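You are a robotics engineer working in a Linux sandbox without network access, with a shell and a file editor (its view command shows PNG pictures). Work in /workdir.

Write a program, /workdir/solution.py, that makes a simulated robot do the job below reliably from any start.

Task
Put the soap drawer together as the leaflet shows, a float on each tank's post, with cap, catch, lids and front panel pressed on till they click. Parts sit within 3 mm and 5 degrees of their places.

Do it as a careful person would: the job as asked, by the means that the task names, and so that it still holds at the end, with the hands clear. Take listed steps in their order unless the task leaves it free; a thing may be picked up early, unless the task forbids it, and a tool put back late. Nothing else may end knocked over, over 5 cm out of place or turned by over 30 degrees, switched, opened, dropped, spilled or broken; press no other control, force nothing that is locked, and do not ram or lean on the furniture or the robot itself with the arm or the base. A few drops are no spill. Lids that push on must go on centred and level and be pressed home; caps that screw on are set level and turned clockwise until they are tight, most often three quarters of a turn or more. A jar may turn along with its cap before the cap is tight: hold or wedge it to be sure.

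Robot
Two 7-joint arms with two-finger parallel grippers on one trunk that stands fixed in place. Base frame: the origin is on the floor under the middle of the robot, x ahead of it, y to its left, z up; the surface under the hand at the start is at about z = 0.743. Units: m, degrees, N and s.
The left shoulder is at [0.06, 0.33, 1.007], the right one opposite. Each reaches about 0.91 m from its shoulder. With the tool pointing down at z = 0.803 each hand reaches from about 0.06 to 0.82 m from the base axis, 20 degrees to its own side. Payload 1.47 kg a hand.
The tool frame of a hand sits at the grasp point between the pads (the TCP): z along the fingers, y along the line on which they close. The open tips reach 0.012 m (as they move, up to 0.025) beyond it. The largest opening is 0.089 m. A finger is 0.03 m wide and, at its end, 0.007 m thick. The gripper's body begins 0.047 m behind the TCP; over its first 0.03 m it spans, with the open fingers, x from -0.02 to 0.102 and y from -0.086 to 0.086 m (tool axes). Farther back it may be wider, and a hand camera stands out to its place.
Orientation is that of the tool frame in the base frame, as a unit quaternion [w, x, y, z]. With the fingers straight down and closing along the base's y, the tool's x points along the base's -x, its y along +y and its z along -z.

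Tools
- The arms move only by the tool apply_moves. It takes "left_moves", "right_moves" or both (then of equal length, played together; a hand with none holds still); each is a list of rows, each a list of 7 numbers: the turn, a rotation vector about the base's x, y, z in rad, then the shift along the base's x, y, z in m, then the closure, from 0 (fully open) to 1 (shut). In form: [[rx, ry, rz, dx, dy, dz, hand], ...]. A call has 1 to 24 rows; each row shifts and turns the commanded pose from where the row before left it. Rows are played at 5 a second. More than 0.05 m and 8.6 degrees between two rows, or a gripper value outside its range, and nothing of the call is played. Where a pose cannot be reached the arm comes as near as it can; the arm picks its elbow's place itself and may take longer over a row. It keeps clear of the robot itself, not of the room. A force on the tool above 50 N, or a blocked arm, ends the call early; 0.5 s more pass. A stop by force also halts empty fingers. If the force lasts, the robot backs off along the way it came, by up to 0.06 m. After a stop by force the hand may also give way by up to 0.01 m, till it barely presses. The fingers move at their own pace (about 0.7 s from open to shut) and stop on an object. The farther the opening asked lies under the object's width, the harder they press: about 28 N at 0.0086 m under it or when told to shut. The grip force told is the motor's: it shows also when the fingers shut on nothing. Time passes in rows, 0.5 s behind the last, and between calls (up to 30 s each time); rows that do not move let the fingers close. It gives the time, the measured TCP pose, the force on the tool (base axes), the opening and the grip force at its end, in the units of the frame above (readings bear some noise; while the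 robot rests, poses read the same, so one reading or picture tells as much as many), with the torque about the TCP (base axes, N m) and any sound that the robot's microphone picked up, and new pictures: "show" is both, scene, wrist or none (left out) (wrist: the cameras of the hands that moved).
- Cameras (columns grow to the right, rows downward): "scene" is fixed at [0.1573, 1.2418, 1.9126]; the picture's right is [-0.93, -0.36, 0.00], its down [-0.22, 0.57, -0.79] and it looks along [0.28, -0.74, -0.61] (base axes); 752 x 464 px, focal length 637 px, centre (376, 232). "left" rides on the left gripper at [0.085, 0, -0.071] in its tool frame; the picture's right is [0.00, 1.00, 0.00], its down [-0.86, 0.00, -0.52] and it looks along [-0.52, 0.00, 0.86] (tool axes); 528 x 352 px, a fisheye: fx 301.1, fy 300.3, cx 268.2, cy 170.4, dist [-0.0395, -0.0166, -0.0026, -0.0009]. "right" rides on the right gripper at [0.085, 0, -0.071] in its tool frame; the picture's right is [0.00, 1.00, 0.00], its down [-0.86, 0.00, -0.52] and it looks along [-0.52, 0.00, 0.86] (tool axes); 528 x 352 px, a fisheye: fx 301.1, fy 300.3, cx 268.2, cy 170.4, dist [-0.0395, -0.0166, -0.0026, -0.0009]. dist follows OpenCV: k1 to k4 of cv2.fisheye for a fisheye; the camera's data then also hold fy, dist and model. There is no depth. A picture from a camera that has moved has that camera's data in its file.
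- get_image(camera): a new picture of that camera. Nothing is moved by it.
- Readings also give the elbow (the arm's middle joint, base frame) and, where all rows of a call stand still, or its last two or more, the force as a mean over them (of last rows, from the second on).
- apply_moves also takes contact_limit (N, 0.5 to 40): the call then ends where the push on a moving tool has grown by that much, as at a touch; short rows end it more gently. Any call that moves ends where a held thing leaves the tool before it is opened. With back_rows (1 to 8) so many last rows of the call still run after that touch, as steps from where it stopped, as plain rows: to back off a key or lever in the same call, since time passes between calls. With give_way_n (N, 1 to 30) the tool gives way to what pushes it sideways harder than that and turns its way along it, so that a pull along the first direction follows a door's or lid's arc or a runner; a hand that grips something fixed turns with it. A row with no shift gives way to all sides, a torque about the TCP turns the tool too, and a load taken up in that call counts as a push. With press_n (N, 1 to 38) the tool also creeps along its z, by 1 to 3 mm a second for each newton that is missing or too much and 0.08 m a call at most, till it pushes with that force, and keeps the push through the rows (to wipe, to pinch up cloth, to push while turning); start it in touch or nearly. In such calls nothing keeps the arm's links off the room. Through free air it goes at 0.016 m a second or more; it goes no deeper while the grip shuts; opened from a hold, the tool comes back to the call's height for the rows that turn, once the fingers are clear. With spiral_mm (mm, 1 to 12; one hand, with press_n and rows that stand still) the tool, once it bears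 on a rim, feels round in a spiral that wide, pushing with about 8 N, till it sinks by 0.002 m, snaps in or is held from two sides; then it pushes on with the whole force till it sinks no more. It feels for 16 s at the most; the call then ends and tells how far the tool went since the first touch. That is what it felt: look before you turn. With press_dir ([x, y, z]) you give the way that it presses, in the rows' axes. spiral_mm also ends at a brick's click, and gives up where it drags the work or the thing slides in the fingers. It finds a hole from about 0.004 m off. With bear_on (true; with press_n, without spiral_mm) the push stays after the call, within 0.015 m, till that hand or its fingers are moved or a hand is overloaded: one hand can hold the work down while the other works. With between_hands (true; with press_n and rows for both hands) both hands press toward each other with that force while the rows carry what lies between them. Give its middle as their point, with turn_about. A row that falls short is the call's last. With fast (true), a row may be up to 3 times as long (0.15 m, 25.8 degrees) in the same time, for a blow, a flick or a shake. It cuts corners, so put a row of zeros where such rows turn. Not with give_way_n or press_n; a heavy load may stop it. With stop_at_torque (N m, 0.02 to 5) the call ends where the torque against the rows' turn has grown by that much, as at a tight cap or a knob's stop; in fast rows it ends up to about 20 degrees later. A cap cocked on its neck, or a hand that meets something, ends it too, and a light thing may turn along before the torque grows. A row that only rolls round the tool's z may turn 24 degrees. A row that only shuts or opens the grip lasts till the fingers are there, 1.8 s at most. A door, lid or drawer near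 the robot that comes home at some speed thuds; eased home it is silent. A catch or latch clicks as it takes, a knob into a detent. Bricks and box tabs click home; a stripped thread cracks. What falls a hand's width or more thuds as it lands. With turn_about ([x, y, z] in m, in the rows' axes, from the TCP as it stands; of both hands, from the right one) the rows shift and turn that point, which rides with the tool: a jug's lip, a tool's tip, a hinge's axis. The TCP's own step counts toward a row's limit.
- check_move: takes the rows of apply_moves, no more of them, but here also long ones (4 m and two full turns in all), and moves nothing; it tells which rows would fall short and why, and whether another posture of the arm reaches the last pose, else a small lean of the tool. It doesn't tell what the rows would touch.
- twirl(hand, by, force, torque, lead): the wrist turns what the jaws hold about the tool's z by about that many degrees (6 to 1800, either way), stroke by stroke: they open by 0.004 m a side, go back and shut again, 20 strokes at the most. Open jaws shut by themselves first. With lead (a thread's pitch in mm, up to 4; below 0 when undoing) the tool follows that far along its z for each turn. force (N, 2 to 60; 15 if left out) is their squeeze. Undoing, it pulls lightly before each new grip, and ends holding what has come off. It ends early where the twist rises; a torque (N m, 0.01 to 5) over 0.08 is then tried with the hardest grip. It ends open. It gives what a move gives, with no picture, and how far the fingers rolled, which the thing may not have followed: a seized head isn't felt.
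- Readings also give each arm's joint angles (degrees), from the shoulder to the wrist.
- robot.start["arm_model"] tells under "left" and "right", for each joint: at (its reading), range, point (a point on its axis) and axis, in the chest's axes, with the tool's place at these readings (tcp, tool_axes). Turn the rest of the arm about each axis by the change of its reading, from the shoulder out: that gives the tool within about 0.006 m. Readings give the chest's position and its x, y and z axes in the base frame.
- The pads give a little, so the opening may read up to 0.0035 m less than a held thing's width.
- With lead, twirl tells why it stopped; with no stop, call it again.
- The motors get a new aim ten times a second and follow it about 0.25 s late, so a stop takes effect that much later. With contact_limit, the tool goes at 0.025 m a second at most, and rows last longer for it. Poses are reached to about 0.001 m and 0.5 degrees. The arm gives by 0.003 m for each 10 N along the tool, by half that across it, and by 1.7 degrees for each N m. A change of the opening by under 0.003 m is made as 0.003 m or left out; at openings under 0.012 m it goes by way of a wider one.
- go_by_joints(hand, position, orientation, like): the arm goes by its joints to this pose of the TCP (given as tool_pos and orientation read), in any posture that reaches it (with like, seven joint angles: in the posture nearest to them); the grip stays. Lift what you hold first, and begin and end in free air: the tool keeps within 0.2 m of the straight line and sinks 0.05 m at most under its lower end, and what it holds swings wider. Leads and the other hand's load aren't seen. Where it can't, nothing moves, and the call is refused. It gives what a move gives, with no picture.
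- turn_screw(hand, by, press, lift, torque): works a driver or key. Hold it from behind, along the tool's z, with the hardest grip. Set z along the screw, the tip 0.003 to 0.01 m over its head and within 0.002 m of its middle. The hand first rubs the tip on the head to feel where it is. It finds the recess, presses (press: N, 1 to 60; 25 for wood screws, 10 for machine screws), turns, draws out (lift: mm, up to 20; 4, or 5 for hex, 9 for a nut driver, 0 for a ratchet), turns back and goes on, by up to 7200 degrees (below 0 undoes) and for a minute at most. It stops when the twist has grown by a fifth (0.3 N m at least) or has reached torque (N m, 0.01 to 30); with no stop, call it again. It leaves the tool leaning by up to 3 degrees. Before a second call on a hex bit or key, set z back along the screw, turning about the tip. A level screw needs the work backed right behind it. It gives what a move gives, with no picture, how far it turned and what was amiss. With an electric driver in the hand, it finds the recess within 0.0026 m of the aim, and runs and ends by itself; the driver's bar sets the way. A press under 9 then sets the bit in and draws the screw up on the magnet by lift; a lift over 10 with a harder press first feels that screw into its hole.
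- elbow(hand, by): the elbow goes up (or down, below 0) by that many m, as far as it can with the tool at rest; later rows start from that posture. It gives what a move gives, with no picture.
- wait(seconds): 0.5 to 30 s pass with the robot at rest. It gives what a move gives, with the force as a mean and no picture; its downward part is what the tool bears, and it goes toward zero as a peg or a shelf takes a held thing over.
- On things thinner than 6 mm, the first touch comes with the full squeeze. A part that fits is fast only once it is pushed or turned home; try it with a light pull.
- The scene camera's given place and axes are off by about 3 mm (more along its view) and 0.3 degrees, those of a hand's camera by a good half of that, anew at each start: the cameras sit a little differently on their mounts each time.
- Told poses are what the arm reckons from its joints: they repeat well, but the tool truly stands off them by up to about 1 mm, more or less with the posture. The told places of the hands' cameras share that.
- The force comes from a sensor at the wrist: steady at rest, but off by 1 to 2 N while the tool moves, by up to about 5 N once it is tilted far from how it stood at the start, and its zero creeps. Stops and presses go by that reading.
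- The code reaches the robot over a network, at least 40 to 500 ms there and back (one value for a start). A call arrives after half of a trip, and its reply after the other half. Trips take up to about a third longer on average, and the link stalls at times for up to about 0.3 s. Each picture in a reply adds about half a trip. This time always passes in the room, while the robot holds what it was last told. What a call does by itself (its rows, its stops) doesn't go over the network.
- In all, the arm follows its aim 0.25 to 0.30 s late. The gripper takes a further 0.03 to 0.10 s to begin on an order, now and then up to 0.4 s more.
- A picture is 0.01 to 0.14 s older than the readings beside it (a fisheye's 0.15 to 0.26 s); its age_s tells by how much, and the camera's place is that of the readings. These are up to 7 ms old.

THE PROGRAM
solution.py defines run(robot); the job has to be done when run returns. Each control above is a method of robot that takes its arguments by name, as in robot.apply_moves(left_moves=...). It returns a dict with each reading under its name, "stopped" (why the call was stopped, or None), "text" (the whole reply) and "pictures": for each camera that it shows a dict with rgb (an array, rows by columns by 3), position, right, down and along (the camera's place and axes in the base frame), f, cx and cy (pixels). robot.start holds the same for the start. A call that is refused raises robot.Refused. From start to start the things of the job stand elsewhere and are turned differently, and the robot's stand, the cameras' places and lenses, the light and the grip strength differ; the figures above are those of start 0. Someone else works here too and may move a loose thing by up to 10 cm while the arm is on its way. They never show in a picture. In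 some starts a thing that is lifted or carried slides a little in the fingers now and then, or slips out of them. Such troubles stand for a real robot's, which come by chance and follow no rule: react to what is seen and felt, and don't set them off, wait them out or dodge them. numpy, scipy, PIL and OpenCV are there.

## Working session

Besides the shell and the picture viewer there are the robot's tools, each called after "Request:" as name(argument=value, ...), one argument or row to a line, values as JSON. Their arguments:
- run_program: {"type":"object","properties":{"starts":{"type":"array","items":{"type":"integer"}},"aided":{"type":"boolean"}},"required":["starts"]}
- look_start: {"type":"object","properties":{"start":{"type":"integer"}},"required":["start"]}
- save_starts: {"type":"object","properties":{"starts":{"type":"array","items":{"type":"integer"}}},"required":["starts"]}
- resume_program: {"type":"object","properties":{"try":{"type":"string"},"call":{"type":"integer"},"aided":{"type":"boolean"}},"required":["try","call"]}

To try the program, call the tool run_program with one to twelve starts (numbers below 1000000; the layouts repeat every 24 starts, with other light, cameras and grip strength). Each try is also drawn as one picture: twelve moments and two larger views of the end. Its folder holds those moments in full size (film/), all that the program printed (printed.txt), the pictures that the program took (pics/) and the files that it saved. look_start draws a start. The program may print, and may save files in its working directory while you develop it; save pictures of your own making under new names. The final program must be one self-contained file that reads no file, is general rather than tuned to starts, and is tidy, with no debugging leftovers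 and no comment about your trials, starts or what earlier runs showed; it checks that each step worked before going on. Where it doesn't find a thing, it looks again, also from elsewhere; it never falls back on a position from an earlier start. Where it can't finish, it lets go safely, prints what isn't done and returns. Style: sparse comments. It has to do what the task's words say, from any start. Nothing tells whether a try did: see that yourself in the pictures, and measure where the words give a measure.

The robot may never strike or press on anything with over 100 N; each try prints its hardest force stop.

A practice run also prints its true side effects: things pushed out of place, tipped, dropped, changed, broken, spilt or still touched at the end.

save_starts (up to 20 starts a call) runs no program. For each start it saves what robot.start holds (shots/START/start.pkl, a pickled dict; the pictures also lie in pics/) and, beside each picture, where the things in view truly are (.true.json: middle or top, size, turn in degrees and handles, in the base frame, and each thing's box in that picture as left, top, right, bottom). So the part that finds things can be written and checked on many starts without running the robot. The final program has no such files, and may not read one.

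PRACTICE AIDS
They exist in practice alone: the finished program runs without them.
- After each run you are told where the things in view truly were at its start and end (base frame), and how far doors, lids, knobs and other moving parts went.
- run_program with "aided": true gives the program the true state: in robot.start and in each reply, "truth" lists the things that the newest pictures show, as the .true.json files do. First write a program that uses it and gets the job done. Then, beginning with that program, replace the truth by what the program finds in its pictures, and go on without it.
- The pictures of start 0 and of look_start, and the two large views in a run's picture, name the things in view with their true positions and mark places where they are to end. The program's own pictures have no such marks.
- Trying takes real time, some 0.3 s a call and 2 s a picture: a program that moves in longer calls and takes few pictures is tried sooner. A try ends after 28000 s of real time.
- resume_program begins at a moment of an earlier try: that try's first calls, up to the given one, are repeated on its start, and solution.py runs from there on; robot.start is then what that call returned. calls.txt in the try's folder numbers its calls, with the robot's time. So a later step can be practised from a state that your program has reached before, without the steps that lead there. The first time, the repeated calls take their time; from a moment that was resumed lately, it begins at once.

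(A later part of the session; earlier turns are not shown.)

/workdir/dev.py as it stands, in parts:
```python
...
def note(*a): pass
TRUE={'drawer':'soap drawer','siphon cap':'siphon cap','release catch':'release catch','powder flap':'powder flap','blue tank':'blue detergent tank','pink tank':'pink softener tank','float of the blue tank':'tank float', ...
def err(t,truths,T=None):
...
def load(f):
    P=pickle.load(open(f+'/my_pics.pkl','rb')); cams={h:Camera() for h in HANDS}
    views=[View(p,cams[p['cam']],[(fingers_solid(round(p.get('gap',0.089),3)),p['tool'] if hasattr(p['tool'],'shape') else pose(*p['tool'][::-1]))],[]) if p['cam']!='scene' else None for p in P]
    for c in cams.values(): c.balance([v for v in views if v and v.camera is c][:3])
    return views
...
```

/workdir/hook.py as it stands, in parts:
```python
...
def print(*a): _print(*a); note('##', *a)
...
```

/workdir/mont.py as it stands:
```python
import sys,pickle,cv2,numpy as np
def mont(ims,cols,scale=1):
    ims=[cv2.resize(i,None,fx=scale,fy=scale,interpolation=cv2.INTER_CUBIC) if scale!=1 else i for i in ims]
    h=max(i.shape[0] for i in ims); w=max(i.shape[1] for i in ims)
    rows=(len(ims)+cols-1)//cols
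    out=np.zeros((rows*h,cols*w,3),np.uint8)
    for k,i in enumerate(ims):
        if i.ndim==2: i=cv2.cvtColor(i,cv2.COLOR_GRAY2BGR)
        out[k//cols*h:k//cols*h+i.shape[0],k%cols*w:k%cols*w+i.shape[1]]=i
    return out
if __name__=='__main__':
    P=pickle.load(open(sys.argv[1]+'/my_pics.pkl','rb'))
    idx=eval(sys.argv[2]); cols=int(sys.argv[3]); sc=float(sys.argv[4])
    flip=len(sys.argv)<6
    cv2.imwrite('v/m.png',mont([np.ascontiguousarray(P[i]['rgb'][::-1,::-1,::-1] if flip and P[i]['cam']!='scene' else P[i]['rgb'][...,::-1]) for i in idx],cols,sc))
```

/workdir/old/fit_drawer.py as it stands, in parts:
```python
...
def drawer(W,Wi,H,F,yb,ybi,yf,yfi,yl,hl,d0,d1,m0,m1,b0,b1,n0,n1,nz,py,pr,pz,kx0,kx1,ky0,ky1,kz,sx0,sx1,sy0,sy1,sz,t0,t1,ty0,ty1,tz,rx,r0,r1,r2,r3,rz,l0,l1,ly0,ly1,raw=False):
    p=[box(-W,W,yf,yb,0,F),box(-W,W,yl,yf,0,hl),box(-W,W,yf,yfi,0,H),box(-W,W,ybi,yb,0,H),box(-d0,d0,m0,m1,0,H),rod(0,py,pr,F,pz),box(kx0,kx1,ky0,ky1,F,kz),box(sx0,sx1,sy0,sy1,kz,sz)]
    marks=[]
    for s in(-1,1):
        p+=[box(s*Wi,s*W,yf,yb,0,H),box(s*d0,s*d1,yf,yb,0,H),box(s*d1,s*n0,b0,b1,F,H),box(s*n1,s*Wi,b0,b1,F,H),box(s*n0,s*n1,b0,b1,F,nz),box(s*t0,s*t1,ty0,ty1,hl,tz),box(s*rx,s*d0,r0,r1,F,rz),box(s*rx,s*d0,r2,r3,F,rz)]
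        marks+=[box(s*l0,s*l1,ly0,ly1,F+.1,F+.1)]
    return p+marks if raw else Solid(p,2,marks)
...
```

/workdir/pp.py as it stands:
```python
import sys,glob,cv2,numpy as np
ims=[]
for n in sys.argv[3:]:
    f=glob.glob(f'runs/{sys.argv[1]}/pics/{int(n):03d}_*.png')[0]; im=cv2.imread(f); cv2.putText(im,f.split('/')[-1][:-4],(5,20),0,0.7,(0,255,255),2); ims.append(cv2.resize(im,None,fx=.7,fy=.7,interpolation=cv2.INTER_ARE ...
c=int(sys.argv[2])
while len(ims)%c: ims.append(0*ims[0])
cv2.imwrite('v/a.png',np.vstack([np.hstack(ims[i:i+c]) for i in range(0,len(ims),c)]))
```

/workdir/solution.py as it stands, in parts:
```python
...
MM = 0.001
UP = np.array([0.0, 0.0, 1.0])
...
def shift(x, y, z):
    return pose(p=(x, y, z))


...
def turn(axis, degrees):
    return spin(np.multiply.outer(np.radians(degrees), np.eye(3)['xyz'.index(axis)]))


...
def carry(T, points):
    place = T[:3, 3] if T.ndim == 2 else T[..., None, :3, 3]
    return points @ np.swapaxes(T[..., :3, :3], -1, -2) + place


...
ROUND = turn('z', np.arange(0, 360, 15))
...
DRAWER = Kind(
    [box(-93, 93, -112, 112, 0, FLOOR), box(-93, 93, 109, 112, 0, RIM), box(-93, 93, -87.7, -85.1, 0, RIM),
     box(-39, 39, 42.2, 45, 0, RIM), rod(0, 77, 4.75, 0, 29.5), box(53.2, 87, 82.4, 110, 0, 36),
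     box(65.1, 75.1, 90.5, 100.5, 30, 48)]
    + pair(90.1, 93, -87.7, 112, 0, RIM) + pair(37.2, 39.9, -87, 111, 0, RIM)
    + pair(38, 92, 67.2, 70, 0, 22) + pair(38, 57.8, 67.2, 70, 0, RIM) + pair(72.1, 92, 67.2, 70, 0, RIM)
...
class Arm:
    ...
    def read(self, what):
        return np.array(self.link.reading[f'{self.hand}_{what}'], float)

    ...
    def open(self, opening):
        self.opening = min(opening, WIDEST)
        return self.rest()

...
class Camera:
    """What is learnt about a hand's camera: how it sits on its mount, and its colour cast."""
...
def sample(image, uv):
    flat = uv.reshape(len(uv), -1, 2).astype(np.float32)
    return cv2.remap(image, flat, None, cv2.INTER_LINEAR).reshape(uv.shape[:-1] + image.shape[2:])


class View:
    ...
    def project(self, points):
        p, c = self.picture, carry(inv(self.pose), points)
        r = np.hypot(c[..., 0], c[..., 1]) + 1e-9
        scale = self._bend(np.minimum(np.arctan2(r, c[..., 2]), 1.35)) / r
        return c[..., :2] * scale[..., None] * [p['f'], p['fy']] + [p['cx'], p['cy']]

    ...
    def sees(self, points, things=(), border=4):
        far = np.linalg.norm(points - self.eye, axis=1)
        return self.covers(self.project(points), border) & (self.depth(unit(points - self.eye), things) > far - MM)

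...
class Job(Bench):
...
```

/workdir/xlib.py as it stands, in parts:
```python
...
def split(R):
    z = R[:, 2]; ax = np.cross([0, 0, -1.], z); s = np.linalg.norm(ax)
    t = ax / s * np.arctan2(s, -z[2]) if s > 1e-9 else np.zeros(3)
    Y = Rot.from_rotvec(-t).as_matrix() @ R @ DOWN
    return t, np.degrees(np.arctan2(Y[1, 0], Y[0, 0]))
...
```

View /workdir/v/a.png

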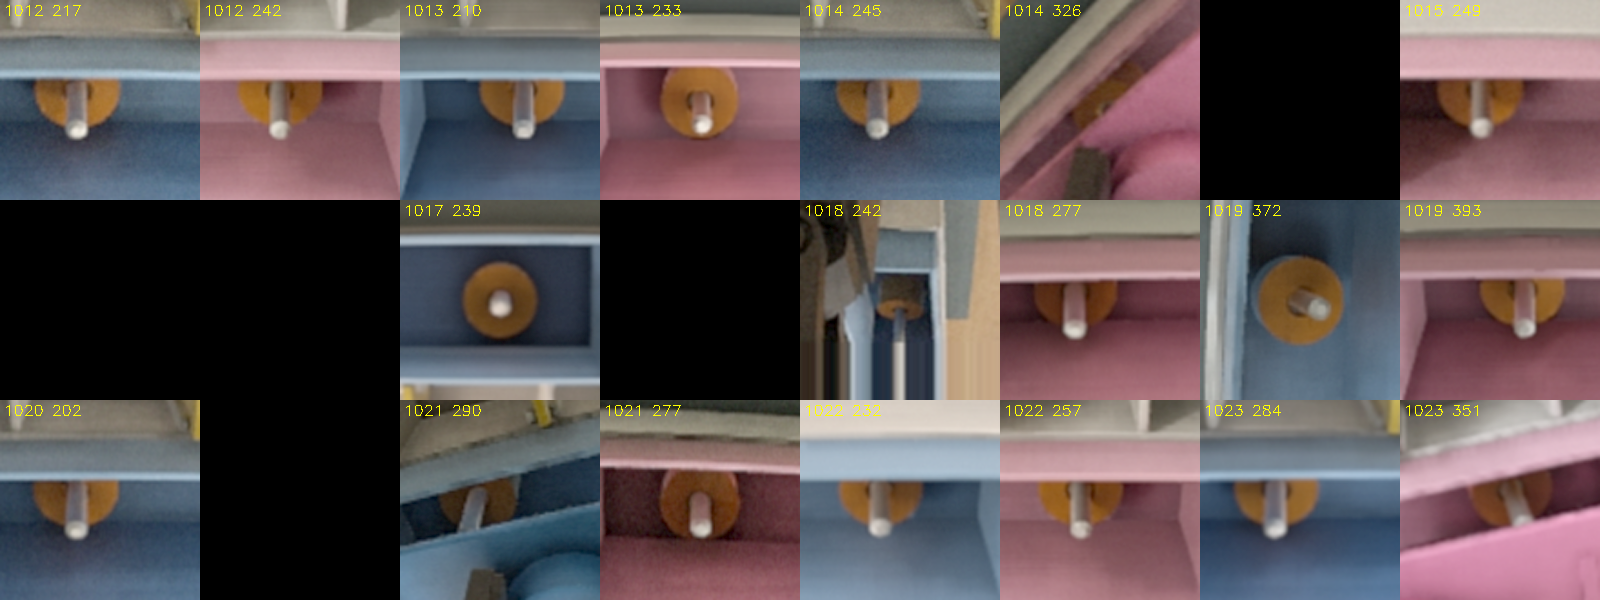

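Request:
run_program(
  starts=[1024,1025,1026,1027,1028,1029,1030,1031,1032,1033,1034,1035],
)

```text
start 1024: the program ran to its end; ended at 554 s after 285 calls; force stops 0; side effects: none; picture: runs/024_start1024/film.png
truly, at the start (base frame, m): soap drawer middle [0.55, 0.175, 0.774], turned 95.0 degrees; blue detergent tank middle [0.466, 0.373, 0.776], turned -85.0 degrees; tank float middle [0.444, 0.466, 0.756], turned -129.0 degrees; pink softener tank middle [0.541, 0.022, 0.776], turned -87.0 degrees; tank float middle [0.521, -0.179, 0.756], turned 84.0 degrees; powder flap middle [0.667, -0.217, 0.781], turned -87.0 degrees; blue tank lid middle [0.662, -0.121, 0.758], turned -90.0 degrees; pink tank lid middle [0.561, 0.462, 0.758], turned -102.0 degrees; siphon cap middle [0.657, -0.018, 0.765], turned 131.0 degrees; release catch middle [0.59, 0.563, 0.757], turned -113.0 degrees; drawer front panel middle [0.702, 0.442, 0.782], turned -89.0 degrees; leaflet middle [0.865, 0.264, 0.88], turned -84.0 degrees; slotted rest middle [0.665, -0.217, 0.755], turned -87.0 degrees
truly, at the end (base frame, m): soap drawer middle [0.549, 0.175, 0.774], turned 95.0 degrees; blue detergent tank middle [0.558, 0.11, 0.783], turned 95.0 degrees; pink softener tank middle [0.546, 0.241, 0.783], turned 95.0 degrees; powder flap middle [0.557, 0.176, 0.784], turned -84.0 degrees; blue tank lid middle [0.564, 0.111, 0.817], turned -84.0 degrees; pink tank lid middle [0.552, 0.241, 0.817], turned -85.0 degrees; siphon cap middle [0.473, 0.168, 0.78], turned -160.0 degrees; release catch middle [0.448, 0.236, 0.796], turned 95.0 degrees; drawer front panel middle [0.649, 0.185, 0.79], turned 95.0 degrees; slotted rest middle [0.665,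 -0.217, 0.755], turned -87.0 degrees; pillar candle middle [0.938, 0.734, 0.807], turned -78.0 degrees

start 1025: the program ran to its end; ended at 575 s after 297 calls; force stops 0; side effects: none; picture: runs/024_start1025/film.png
truly, at the start (base frame, m): soap drawer middle [0.617, 0.014, 0.766], turned -88.0 degrees; blue detergent tank middle [0.52, 0.222, 0.768], turned -95.0 degrees; tank float middle [0.495, 0.407, 0.748], turned -141.0 degrees; pink softener tank middle [0.495, -0.148, 0.768], turned -85.0 degrees; tank float middle [0.531, -0.326, 0.748], turned 154.0 degrees; powder flap middle [0.748, -0.359, 0.773], turned -102.0 degrees; blue tank lid middle [0.516, -0.248, 0.75], turned -96.0 degrees; pink tank lid middle [0.585, 0.316, 0.75], turned -89.0 degrees; siphon cap middle [0.741, -0.17, 0.765], turned 105.0 degrees; release catch middle [0.662, 0.385, 0.749], turned 131.0 degrees; drawer front panel middle [0.759, 0.312, 0.774], turned -97.0 degrees
truly, at the end (base frame, m): soap drawer middle [0.616, 0.014, 0.766], turned -88.0 degrees; blue detergent tank middle [0.61, 0.079, 0.775], turned -88.0 degrees; pink softener tank middle [0.615, -0.05, 0.775], turned -88.0 degrees; powder flap middle [0.608, 0.014, 0.776], turned 92.0 degrees; blue tank lid middle [0.604, 0.079, 0.809], turned -88.0 degrees; pink tank lid middle [0.609, -0.051, 0.809], turned 92.0 degrees; siphon cap middle [0.693, 0.017, 0.772], turned 97.0 degrees; release catch middle [0.714, -0.052, 0.788], turned 92.0 degrees; drawer front panel middle [0.516, 0.011, 0.782], turned -88.0 degrees; slotted rest middle [0.747, -0.359, 0.747], turned -101.0 degrees

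start 1026: the program ran to its end; ended at 682 s after 306 calls; force stops 0; side effects: none; picture: runs/024_start1026/film.png
truly, at the start (base frame, m): soap drawer middle [0.65, 0.043, 0.765], turned -87.0 degrees; blue detergent tank middle [0.504, 0.223, 0.767], turned -97.0 degrees; tank float middle [0.463, 0.362, 0.747], turned 101.0 degrees; pink softener tank middle [0.64, -0.15, 0.767], turned -72.0 degrees; tank float middle [0.627, -0.334, 0.747], turned -48.0 degrees; powder flap middle [0.822, -0.262, 0.772], turned -121.0 degrees; blue tank lid middle [0.648, -0.237, 0.749], turned -87.0 degrees; pink tank lid middle [0.608, 0.317, 0.749], turned -89.0 degrees; siphon cap middle [0.787, -0.15, 0.757], turned -93.0 degrees; release catch middle [0.653, 0.397, 0.748], turned -35.0 degrees; drawer front panel middle [0.736, 0.376, 0.773], turned -84.0 degrees
truly, at the end (base frame, m): soap drawer middle [0.649, 0.049, 0.765], turned -89.0 degrees; blue detergent tank middle [0.645, 0.114, 0.774], turned -89.0 degrees; pink softener tank middle [0.647, -0.016, 0.774], turned -89.0 degrees; powder flap middle [0.641, 0.049, 0.775], turned -89.0 degrees; blue tank lid middle [0.639, 0.114, 0.809], turned -89.0 degrees; pink tank lid middle [0.641, -0.016, 0.809], turned -89.0 degrees; siphon cap middle [0.726, 0.051, 0.772], turned 1.0 degrees; release catch middle [0.746, -0.019, 0.788], turned -89.0 degrees; drawer front panel middle [0.549, 0.047, 0.782], turned -89.0 degrees; pillar candle middle [0.959, 0.602, 0.798], turned -75.0 degrees

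start 1027: the program ran to its end; ended at 555 s after 279 calls; force stops 0; side effects: none; picture: runs/024_start1027/film.png
truly, at the start (base frame, m): soap drawer middle [0.658, 0.107, 0.776], turned -100.0 degrees; blue detergent tank middle [0.556, 0.291, 0.778], turned -64.0 degrees; tank float middle [0.502, 0.506, 0.758], turned 119.0 degrees; pink softener tank middle [0.63, -0.089, 0.778], turned -84.0 degrees; tank float middle [0.613, -0.253, 0.758], turned -57.0 degrees; powder flap middle [0.719, -0.293, 0.783], turned -52.0 degrees; blue tank lid middle [0.729, -0.19, 0.76], turned -87.0 degrees; pink tank lid middle [0.561, 0.398, 0.76], turned -79.0 degrees; siphon cap middle [0.779, -0.082, 0.775], turned 70.0 degrees; release catch middle [0.696, 0.442, 0.759], turned -87.0 degrees; drawer front panel middle [0.751, 0.404, 0.784], turned -92.0 degrees; slotted rest middle [0.718, -0.294, 0.757], turned -52.0 degrees
truly, at the end (base frame, m): soap drawer middle [0.655, 0.113, 0.776], turned -99.0 degrees; blue detergent tank middle [0.663, 0.178, 0.785], turned -99.0 degrees; pink softener tank middle [0.642, 0.05, 0.785], turned -99.0 degrees; powder flap middle [0.647, 0.114, 0.786], turned 81.0 degrees; blue tank lid middle [0.657, 0.179, 0.819], turned -100.0 degrees; pink tank lid middle [0.636, 0.051, 0.819], turned -99.0 degrees; siphon cap middle [0.731, 0.101, 0.782], turned 41.0 degrees; release catch middle [0.738, 0.029, 0.798], turned -99.0 degrees; drawer front panel middle [0.557, 0.129, 0.792], turned -99.0 degrees; slotted rest middle [0.719, -0.294, 0.757], turned -51.0 degrees; pillar candle middle [0.956, 0.681, 0.808], turned -74.0 degrees

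start 1028: the program ran to its end; ended at 805 s after 331 calls; force stops 0; side effects: none; picture: runs/024_start1028/film.png
truly, at the start (base frame, m): soap drawer middle [0.639, 0.002, 0.759], turned 95.0 degrees; blue detergent tank middle [0.639, 0.206, 0.761], turned -77.0 degrees; tank float middle [0.503, 0.257, 0.741], turned 102.0 degrees; pink softener tank middle [0.557, -0.162, 0.761], turned -84.0 degrees; tank float middle [0.631, -0.366, 0.741], turned 10.0 degrees; powder flap middle [0.702, -0.388, 0.766], turned -93.0 degrees; blue tank lid middle [0.591, -0.248, 0.743], turned -94.0 degrees; pink tank lid middle [0.642, 0.307, 0.743], turned -86.0 degrees; siphon cap middle [0.769, -0.198, 0.751], turned -116.0 degrees; release catch middle [0.671, 0.409, 0.742], turned 140.0 degrees; drawer front panel middle [0.79, 0.254, 0.767], turned -80.0 degrees
truly, at the end (base frame, m): soap drawer middle [0.635, 0.004, 0.759], turned 96.0 degrees; blue detergent tank middle [0.645, -0.061, 0.768], turned 96.0 degrees; pink softener tank middle [0.631, 0.069, 0.768], turned 96.0 degrees; powder flap middle [0.644, 0.004, 0.769], turned -84.0 degrees; blue tank lid middle [0.651, -0.06, 0.802], turned -84.0 degrees; pink tank lid middle [0.637, 0.07, 0.802], turned -84.0 degrees; siphon cap middle [0.559, -0.004, 0.765], turned -67.0 degrees; release catch middle [0.533, 0.064, 0.781], turned 96.0 degrees; drawer front panel middle [0.735, 0.014, 0.775], turned 96.0 degrees; slotted rest middle [0.7, -0.388, 0.74], turned -92.0 degrees; pillar candle middle [0.968, 0.555, 0.792], turned -78.0 degrees
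Trying again: the blue tank slipped out of the fingers.
Trying again: the fingers met something at the pink tank.

start 1029: the program ran to its end; ended at 626 s after 291 calls; force stops 0; side effects: none; picture: runs/024_start1029/film.png
truly, at the start (base frame, m): soap drawer middle [0.652, 0.207, 0.762], turned -97.0 degrees; blue detergent tank middle [0.507, 0.405, 0.764], turned -88.0 degrees; tank float middle [0.411, 0.554, 0.744], turned 73.0 degrees; pink softener tank middle [0.595, 0.019, 0.764], turned -92.0 degrees; tank float middle [0.499, -0.171, 0.744], turned 48.0 degrees; powder flap middle [0.796, -0.122, 0.769], turned -90.0 degrees; blue tank lid middle [0.662, -0.081, 0.746], turned -91.0 degrees; pink tank lid middle [0.58, 0.5, 0.746], turned -84.0 degrees; siphon cap middle [0.81, 0.049, 0.754], turned -28.0 degrees; release catch middle [0.632, 0.628, 0.745], turned -87.0 degrees; drawer front panel middle [0.72, 0.547, 0.77], turned -103.0 degrees; slotted rest middle [0.794, -0.122, 0.743], turned -90.0 degrees
truly, at the end (base frame, m): soap drawer middle [0.651, 0.207, 0.762], turned -97.0 degrees; blue detergent tank middle [0.655, 0.271, 0.771], turned -97.0 degrees; pink softener tank middle [0.64, 0.143, 0.771], turned -97.0 degrees; powder flap middle [0.643, 0.208, 0.772], turned -97.0 degrees; blue tank lid middle [0.649, 0.272, 0.805], turned -97.0 degrees; pink tank lid middle [0.634, 0.144, 0.805], turned 83.0 degrees; siphon cap middle [0.727, 0.198, 0.768], turned -167.0 degrees; release catch middle [0.737, 0.126, 0.784], turned -97.0 degrees; drawer front panel middle [0.552, 0.219, 0.778], turned -97.0 degrees; pillar candle middle [0.922, 0.784, 0.795], turned -74.0 degrees

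start 1030: the program ran to its end; ended at 794 s after 365 calls; force stops 0; side effects: none; picture: runs/024_start1030/film.png
truly, at the start (base frame, m): soap drawer middle [0.604, 0.045, 0.76], turned -66.0 degrees; blue detergent tank middle [0.593, 0.214, 0.762], turned -88.0 degrees; tank float middle [0.442, 0.345, 0.742], turned 53.0 degrees; pink softener tank middle [0.571, -0.142, 0.762], turned -90.0 degrees; tank float middle [0.604, -0.359, 0.742], turned 109.0 degrees; powder flap middle [0.68, -0.382, 0.767], turned -105.0 degrees; blue tank lid middle [0.539, -0.268, 0.744], turned -104.0 degrees; pink tank lid middle [0.598, 0.316, 0.744], turned -107.0 degrees; siphon cap middle [0.686, -0.212, 0.751], turned 167.0 degrees; release catch middle [0.589, 0.411, 0.743], turned -41.0 degrees; drawer front panel middle [0.729, 0.318, 0.768], turned -102.0 degrees
truly, at the end (base frame, m): soap drawer middle [0.598, 0.042, 0.76], turned -68.0 degrees; blue detergent tank middle [0.572, 0.101, 0.769], turned -68.0 degrees; pink softener tank middle [0.619, -0.02, 0.769], turned -68.0 degrees; powder flap middle [0.591, 0.039, 0.77], turned -68.0 degrees; blue tank lid middle [0.566, 0.099, 0.803], turned -68.0 degrees; pink tank lid middle [0.613, -0.022, 0.803], turned 112.0 degrees; siphon cap middle [0.67, 0.07, 0.766], turned -76.0 degrees; release catch middle [0.713, 0.012, 0.782], turned 112.0 degrees; drawer front panel middle [0.505, 0.005, 0.776], turned -68.0 degrees; slotted rest middle [0.678, -0.381, 0.741], turned -105.0 degrees; pillar candle middle [0.941, 0.575, 0.792], turned -76.0 degrees
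Trying again: the fingers missed the float of the pink tank.
Trying again: the float of the pink tank slipped out of the fingers.
Trying again: the float of the pink tank slipped out of the fingers.

start 1031: the program ran to its end; ended at 946 s after 421 calls; force stops 0; side effects: none; picture: runs/024_start1031/film.png
truly, at the start (base frame, m): soap drawer middle [0.579, 0.265, 0.772], turned 76.0 degrees; blue detergent tank middle [0.546, 0.458, 0.774], turned -72.0 degrees; tank float middle [0.571, 0.625, 0.754], turned 88.0 degrees; pink softener tank middle [0.605, 0.068, 0.774], turned -78.0 degrees; tank float middle [0.633, -0.113, 0.754], turned 96.0 degrees; powder flap middle [0.801, -0.083, 0.779], turned -87.0 degrees; blue tank lid middle [0.64, -0.011, 0.756], turned -87.0 degrees; pink tank lid middle [0.519, 0.555, 0.756], turned -88.0 degrees; siphon cap middle [0.762, 0.097, 0.764], turned 13.0 degrees; release catch middle [0.549, 0.671, 0.755], turned -103.0 degrees; drawer front panel middle [0.709, 0.576, 0.756], turned -121.0 degrees
truly, at the end (base frame, m): soap drawer middle [0.56, 0.272, 0.772], turned 74.0 degrees; blue detergent tank middle [0.545, 0.208, 0.781], turned 74.0 degrees; pink softener tank middle [0.581, 0.334, 0.781], turned 74.0 degrees; powder flap middle [0.568, 0.27, 0.782], turned 74.0 degrees; blue tank lid middle [0.551, 0.206, 0.815], turned -106.0 degrees; pink tank lid middle [0.587, 0.332, 0.815], turned 74.0 degrees; siphon cap middle [0.486, 0.293, 0.778], turned -70.0 degrees; release catch middle [0.488, 0.365, 0.794], turned 74.0 degrees; drawer front panel middle [0.656, 0.244, 0.788], turned 74.0 degrees; pillar candle middle [0.885, 0.852, 0.805], turned -71.0 degrees
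Trying again: the blue tank is not in its place.

start 1032: the program ran to its end; ended at 595 s after 315 calls; force stops 0; side effects: none; picture: runs/024_start1032/film.png
truly, at the start (base frame, m): soap drawer middle [0.609, -0.055, 0.766], turned -58.0 degrees; blue detergent tank middle [0.636, 0.146, 0.768], turned 90.0 degrees; tank float middle [0.628, 0.309, 0.748], turned 104.0 degrees; pink softener tank middle [0.56, -0.249, 0.768], turned -104.0 degrees; tank float middle [0.406, -0.329, 0.748], turned 111.0 degrees; powder flap middle [0.763, -0.446, 0.773], turned -66.0 degrees; blue tank lid middle [0.545, -0.338, 0.75], turned -84.0 degrees; pink tank lid middle [0.583, 0.246, 0.75], turned -101.0 degrees; siphon cap middle [0.706, -0.349, 0.758], turned -133.0 degrees; release catch middle [0.73, 0.274, 0.749], turned 102.0 degrees; drawer front panel middle [0.796, 0.209, 0.774], turned -100.0 degrees; slotted rest middle [0.761, -0.446, 0.747], turned -66.0 degrees
truly, at the end (base frame, m): soap drawer middle [0.608, -0.055, 0.766], turned -58.0 degrees; blue detergent tank middle [0.571, -0.001, 0.775], turned -58.0 degrees; pink softener tank middle [0.639, -0.112, 0.775], turned -58.0 degrees; powder flap middle [0.601, -0.059, 0.776], turned 122.0 degrees; blue tank lid middle [0.566, -0.005, 0.809], turned -58.0 degrees; pink tank lid middle [0.634, -0.115, 0.809], turned -58.0 degrees; siphon cap middle [0.674, -0.015, 0.772], turned -42.0 degrees; release catch middle [0.726, -0.065, 0.788], turned 122.0 degrees; drawer front panel middle [0.523, -0.108, 0.782], turned -58.0 degrees; slotted rest middle [0.762, -0.446, 0.747], turned -65.0 degrees; trinket dish middle [0.92, -0.636, 0.751], turned -108.0 degrees
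Trying again: the release catch is not where it was.

start 1033: the program ran to its end; ended at 827 s after 387 calls; force stops 0; side effects: none; picture: runs/024_start1033/film.png
truly, at the start (base frame, m): soap drawer middle [0.644, 0.003, 0.766], turned -90.0 degrees; blue detergent tank middle [0.587, 0.177, 0.768], turned -92.0 degrees; tank float middle [0.715, 0.314, 0.748], turned 82.0 degrees; pink softener tank middle [0.55, -0.186, 0.768], turned -93.0 degrees; tank float middle [0.483, -0.388, 0.748], turned -120.0 degrees; powder flap middle [0.647, -0.418, 0.773], turned -107.0 degrees; blue tank lid middle [0.509, -0.286, 0.75], turned -99.0 degrees; pink tank lid middle [0.582, 0.261, 0.75], turned -97.0 degrees; siphon cap middle [0.744, -0.206, 0.757], turned -35.0 degrees; release catch middle [0.65, 0.326, 0.749], turned -95.0 degrees; drawer front panel middle [0.771, 0.262, 0.774], turned -94.0 degrees; slotted rest middle [0.645, -0.417, 0.747], turned -107.0 degrees
truly, at the end (base frame, m): soap drawer middle [0.644, 0.002, 0.766], turned -90.0 degrees; blue detergent tank middle [0.642, 0.067, 0.775], turned -90.0 degrees; pink softener tank middle [0.64, -0.062, 0.775], turned -90.0 degrees; powder flap middle [0.636, 0.002, 0.776], turned 90.0 degrees; blue tank lid middle [0.636, 0.067, 0.809], turned 89.0 degrees; pink tank lid middle [0.634, -0.062, 0.809], turned -90.0 degrees; siphon cap middle [0.721, 0.002, 0.772], turned 99.0 degrees; release catch middle [0.739, -0.068, 0.788], turned 89.0 degrees; drawer front panel middle [0.544, 0.003, 0.782], turned -90.0 degrees; slotted rest middle [0.645, -0.417, 0.747], turned -107.0 degrees; trinket dish middle [0.953, -0.56, 0.751], turned -106.0 degrees
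Trying again: the fingers missed the pink lid.
Trying again: the front panel slipped out of the fingers.

start 1034: the program ran to its end; ended at 539 s after 277 calls; force stops 0; side effects: none; picture: runs/024_start1034/film.png
truly, at the start (base frame, m): soap drawer middle [0.683, -0.009, 0.77], turned 174.0 degrees; blue detergent tank middle [0.609, 0.18, 0.772], turned -93.0 degrees; tank float middle [0.665, 0.362, 0.752], turned 81.0 degrees; pink softener tank middle [0.677, -0.208, 0.772], turned -92.0 degrees; tank float middle [0.534, -0.251, 0.752], turned 63.0 degrees; powder flap middle [0.678, -0.376, 0.777], turned -81.0 degrees; blue tank lid middle [0.657, -0.277, 0.754], turned -88.0 degrees; pink tank lid middle [0.691, 0.296, 0.754], turned -97.0 degrees; siphon cap middle [0.781, -0.28, 0.769], turned 100.0 degrees; release catch middle [0.72, 0.412, 0.753], turned -93.0 degrees; drawer front panel middle [0.818, 0.317, 0.778], turned -93.0 degrees
truly, at the end (base frame, m): soap drawer middle [0.674, -0.012, 0.77], turned 172.0 degrees; blue detergent tank middle [0.74, -0.018, 0.779], turned 172.0 degrees; pink softener tank middle [0.61, 0.0, 0.779], turned 171.0 degrees; powder flap middle [0.676, -0.004, 0.78], turned 172.0 degrees; blue tank lid middle [0.741, -0.012, 0.813], turned -8.0 degrees; pink tank lid middle [0.611, 0.006, 0.813], turned -9.0 degrees; siphon cap middle [0.663, -0.088, 0.776], turned -123.0 degrees; release catch middle [0.591, -0.096, 0.792], turned -8.0 degrees; drawer front panel middle [0.689, 0.087, 0.786], turned 172.0 degrees; slotted rest middle [0.676, -0.376, 0.751], turned -82.0 degrees

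start 1035: the program ran to its end; ended at 804 s after 360 calls; force stops 0; side effects: none; picture: runs/024_start1035/film.png
truly, at the start (base frame, m): soap drawer middle [0.638, 0.035, 0.766], turned -95.0 degrees; blue detergent tank middle [0.591, 0.24, 0.768], turned 89.0 degrees; tank float middle [0.556, 0.39, 0.748], turned 63.0 degrees; pink softener tank middle [0.575, -0.162, 0.768], turned -99.0 degrees; tank float middle [0.518, -0.313, 0.748], turned 74.0 degrees; powder flap middle [0.604, -0.353, 0.773], turned -83.0 degrees; blue tank lid middle [0.669, -0.265, 0.75], turned -96.0 degrees; pink tank lid middle [0.564, 0.321, 0.75], turned -98.0 degrees; siphon cap middle [0.714, -0.165, 0.765], turned 91.0 degrees; release catch middle [0.721, 0.404, 0.749], turned -84.0 degrees; drawer front panel middle [0.771, 0.295, 0.774], turned -101.0 degrees; slotted rest middle [0.602, -0.353, 0.747], turned -83.0 degrees
truly, at the end (base frame, m): soap drawer middle [0.629, 0.037, 0.766], turned -95.0 degrees; blue detergent tank middle [0.632, 0.103, 0.775], turned -95.0 degrees; pink softener tank middle [0.619, -0.027, 0.775], turned -95.0 degrees; powder flap middle [0.621, 0.039, 0.776], turned 85.0 degrees; blue tank lid middle [0.626, 0.103, 0.809], turned -96.0 degrees; pink tank lid middle [0.613, -0.027, 0.809], turned 85.0 degrees; siphon cap middle [0.706, 0.03, 0.772], turned 175.0 degrees; release catch middle [0.717, -0.041, 0.788], turned -95.0 degrees; drawer front panel middle [0.529, 0.047, 0.782], turned -96.0 degrees; slotted rest middle [0.602, -0.353, 0.747], turned -83.0 degrees; trinket dish middle [0.931, -0.533, 0.751], turned -107.0 degrees
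Trying again: the powder flap slipped out of the fingers.
```

```bash
cd /workdir && cat > end024.py <<'E'
from dev import *
import json
# drawer, blue tank, pink tank, flap, blue lid, pink lid, cap, catch, panel : x y z yaw
D='''024_start1024 549 175 774 95|558 110 783 95|546 241 783 95|557 176 784 -84|564 111 817 -84|552 241 817 -85|473 168 780 0|448 236 796 95|649 185 790 95
024_start1025 616 14 766 -88|610 79 775 -88|615 -50 775 -88|608 14 776 92|604 79 809 -88|609 -51 809 92|693 17 772 0|714 -52 788 92|516 11 782 -88
024_start1026 649 49 765 -89|645 114 774 -89|647 -16 774 -89|641 49 775 -89|639 114 809 -89|641 -16 809 -89|726 51 772 0|746 -19 788 -89|549 47 782 -89
024_start1027 655 113 776 -99|663 178 785 -99|642 50 785 -99|647 114 786 81|657 179 819 -100|636 51 819 -99|731 101 782 0|738 29 798 -99|557 129 792 -99
024_start1028 635 4 759 96|645 -61 768 96|631 69 768 96|644 4 769 -84|651 -60 802 -84|637 70 802 -84|559 -4 765 0|533 64 781 96|735 14 775 96
024_start1029 651 207 762 -97|655 271 771 -97|640 143 771 -97|643 208 772 -97|649 272 805 -97|634 144 805 83|727 198 768 0|737 126 784 -97|552 219 778 -97
024_start1030 598 42 760 -68|572 101 769 -68|619 -20 769 -68|591 39 770 -68|566 99 803 -68|613 -22 803 112|670 70 766 0|713 12 782 112|505 5 776 -68
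024_start1031 560 272 772 74|545 208 781 74|581 334 781 74|568 270 782 74|551 206 815 -106|587 332 815 74|486 293 778 0|488 365 794 74|656 244 788 74
024_start1032 608 -55 766 -58|571 -1 775 -58|639 -112 775 -58|601 -59 776 122|566 -5 809 -58|634 -115 809 -58|674 -15 772 0|726 -65 788 122|523 -108 782 -58
024_start1033 644 2 766 -90|642 67 775 -90|640 -62 775 -90|636 2 776 90|636 67 809 89|634 -62 809 -90|721 2 772 0|739 -68 788 89|544 3 782 -90
024_start1034 674 -12 770 172|740 -18 779 172|610 0 779 171|676 -4 780 172|741 -12 813 -8|611 6 813 -9|663 -88 776 0|591 -96 792 -8|689 87 786 172
024_start1035 629 37 766 -95|632 103 775 -95|619 -27 775 -95|621 39 776 85|626 103 809 -96|613 -27 809 85|706 30 772 0|717 -41 788 -95|529 47 782 -96
021_start1015 658 -9 768 87
021_start1017 698 -25 763 164
021_start1020 628 112 769 -88'''
ims=[]
for line in D.split('\n'):
    run,rest=line.split(' ',1); R=np.array([r.split() for r in rest.split('|')],float)
    b=Job(_R); by={t.name:t for t in b.parts}
    b.drawer.pose=shift(*R[0,:3]*MM)@turn('z',R[0,3])@shift(*-DRAWER.solid.centre)
    for t in b.parts: t.pose=t.seat
    e=[]
    for n,r in zip(['blue tank','pink tank','powder flap','blue lid','pink lid','siphon cap','release catch','front panel'],R[1:]):
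        t=by[n]; per=360/len(t.kind.same)
        e.append((np.linalg.norm(carry(t.pose,t.kind.solid.centre)/MM-r[:3]),abs((r[3]-R[0,3]+per/2)%per-per/2)*(per>20)))
    if e: print(run,'worst mm, deg',np.max(e,0).round(1),'| Not' in open(f'runs/{run}/printed.txt').read().replace('\n','| '))
    for n in ('float of the blue tank','float of the pink tank'):
        t=by[n]; ring=carry(t.pose,np.c_[ROUND[:,:2,0]*10*MM,np.full(24,18*MM)]); best=(-1,)
        for f in sorted(glob.glob(f'runs/{run}/pics/*.png'))[-36:]:
            if 'scene' in f: continue
            p=json.load(open(f[:-3]+'json')); im=cv2.imread(f); p['rgb']=im[...,::-1]; v=View(p,Camera(),[],[])
            s=v.sees(ring,[t.base,b.drawer],30)
            if s.sum()<4: continue
            h=sample(cv2.cvtColor(im,cv2.COLOR_BGR2HSV),v.project(ring[s])); d=np.linalg.norm(v.eye-t.centre)
            sc=((h[:,0]>7)&(h[:,0]<26)&(h[:,1]>150)).sum()/d+int(f.split('/')[-1][:3])*.02
            if sc>best[0]: best=(sc,f,im,v.project(ring.mean(0)+0.008*UP))
        _,f,im,c=best; crop=cv2.resize(cv2.getRectSubPix(im,(110,110),tuple(map(float,c))),(180,180),interpolation=cv2.INTER_CUBIC)
        crop=(255*(crop/255.)**0.65).astype(np.uint8); cv2.putText(crop,run[-4:]+' '+f.split('/')[-1][:3],(3,15),0,0.5,(0,255,255),1); ims.append(crop)
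while len(ims)%8: ims.append(0*ims[0])
cv2.imwrite('v/a.png',np.vstack([np.hstack(ims[i:i+8]) for i in range(0,len(ims),8)]))
E
python3 end024.py; grep -l "^Not" runs/024_*/printed.txt; md5sum solution.py runs/024_start1035/solution.py
```

```text
03f9b5d551507449827727e4f2bf8f5b  solution.py
03f9b5d551507449827727e4f2bf8f5b  runs/024_start1035/solution.pyTraceback (most recent call last):
  File "/workdir/end024.py", line 22, in <module>
    b=Job(_R); by={t.name:t for t in b.parts}
          ^^
NameError: name '_R' is not defined. Did you mean: 'R'?
```

View /workdir/v/a.png

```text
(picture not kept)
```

View /workdir/runs/024_start1031/film.png

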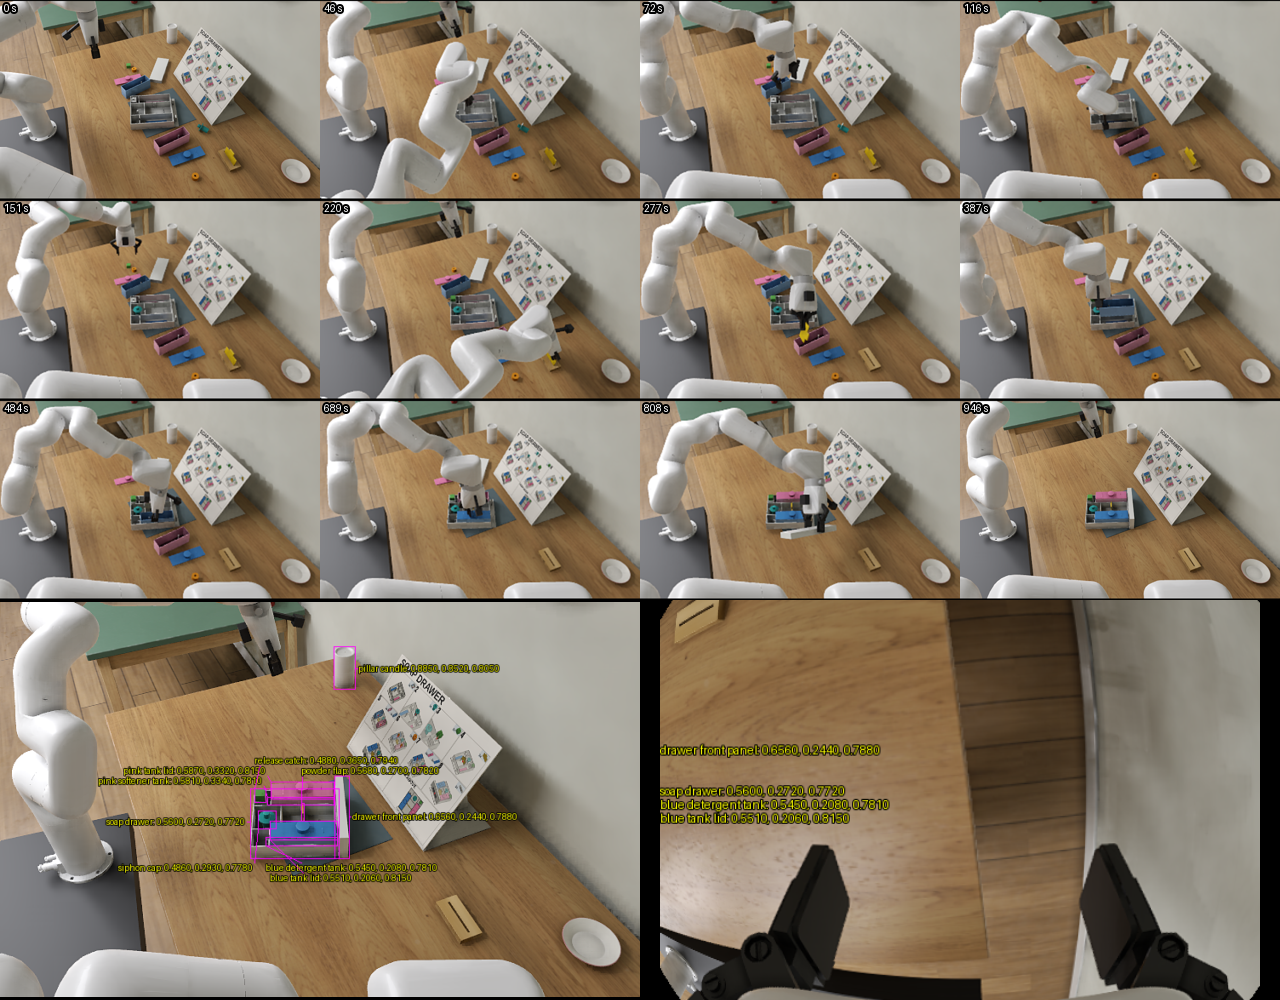

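```bash
cd /workdir && sed -i 's/^import json/import json\nfrom dev import _R/' end024.py && rm v/a.png && python3 end024.py
```

```text
024_start1024 worst mm, deg [1.5 1. ] False
024_start1025 worst mm, deg [1.2 0. ] False
024_start1026 worst mm, deg [1.6 0. ] False
024_start1027 worst mm, deg [0.9 1. ] False
024_start1028 worst mm, deg [1.6 0. ] False
024_start1029 worst mm, deg [1.4 0. ] False
024_start1030 worst mm, deg [1.2 0. ] False
024_start1031 worst mm, deg [1.2 0. ] False
024_start1032 worst mm, deg [1.3 0. ] False
024_start1033 worst mm, deg [1.5 1. ] False
024_start1034 worst mm, deg [1.4 1. ] False
024_start1035 worst mm, deg [1.6 1. ] False
```

View /workdir/v/a.png

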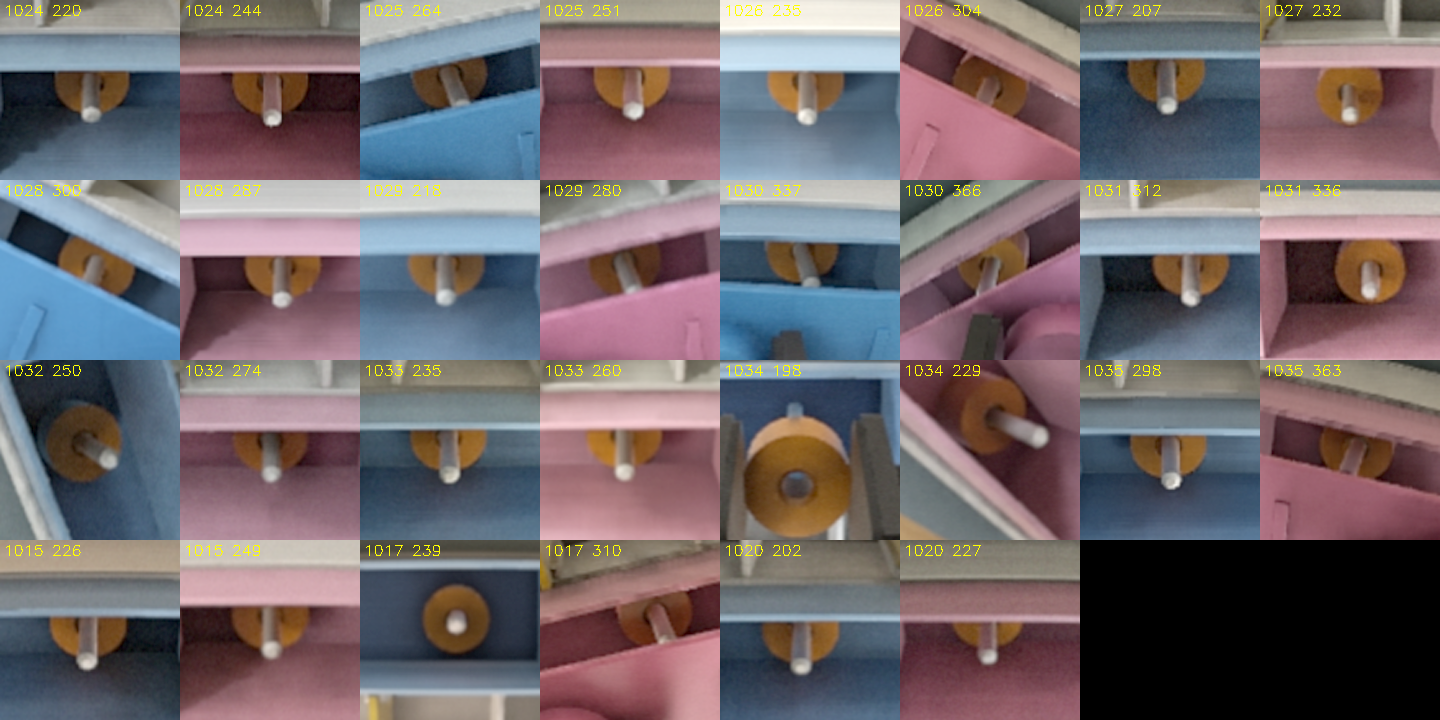

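```bash
cd /workdir && python3 pp.py 024_start1034 3 $(ls runs/024_start1034/pics/*.png | sed 's/.*\///; s/_.*//' | awk '$1+0>198{print $1+0}' | head -3)
```

```text
(no output)
```

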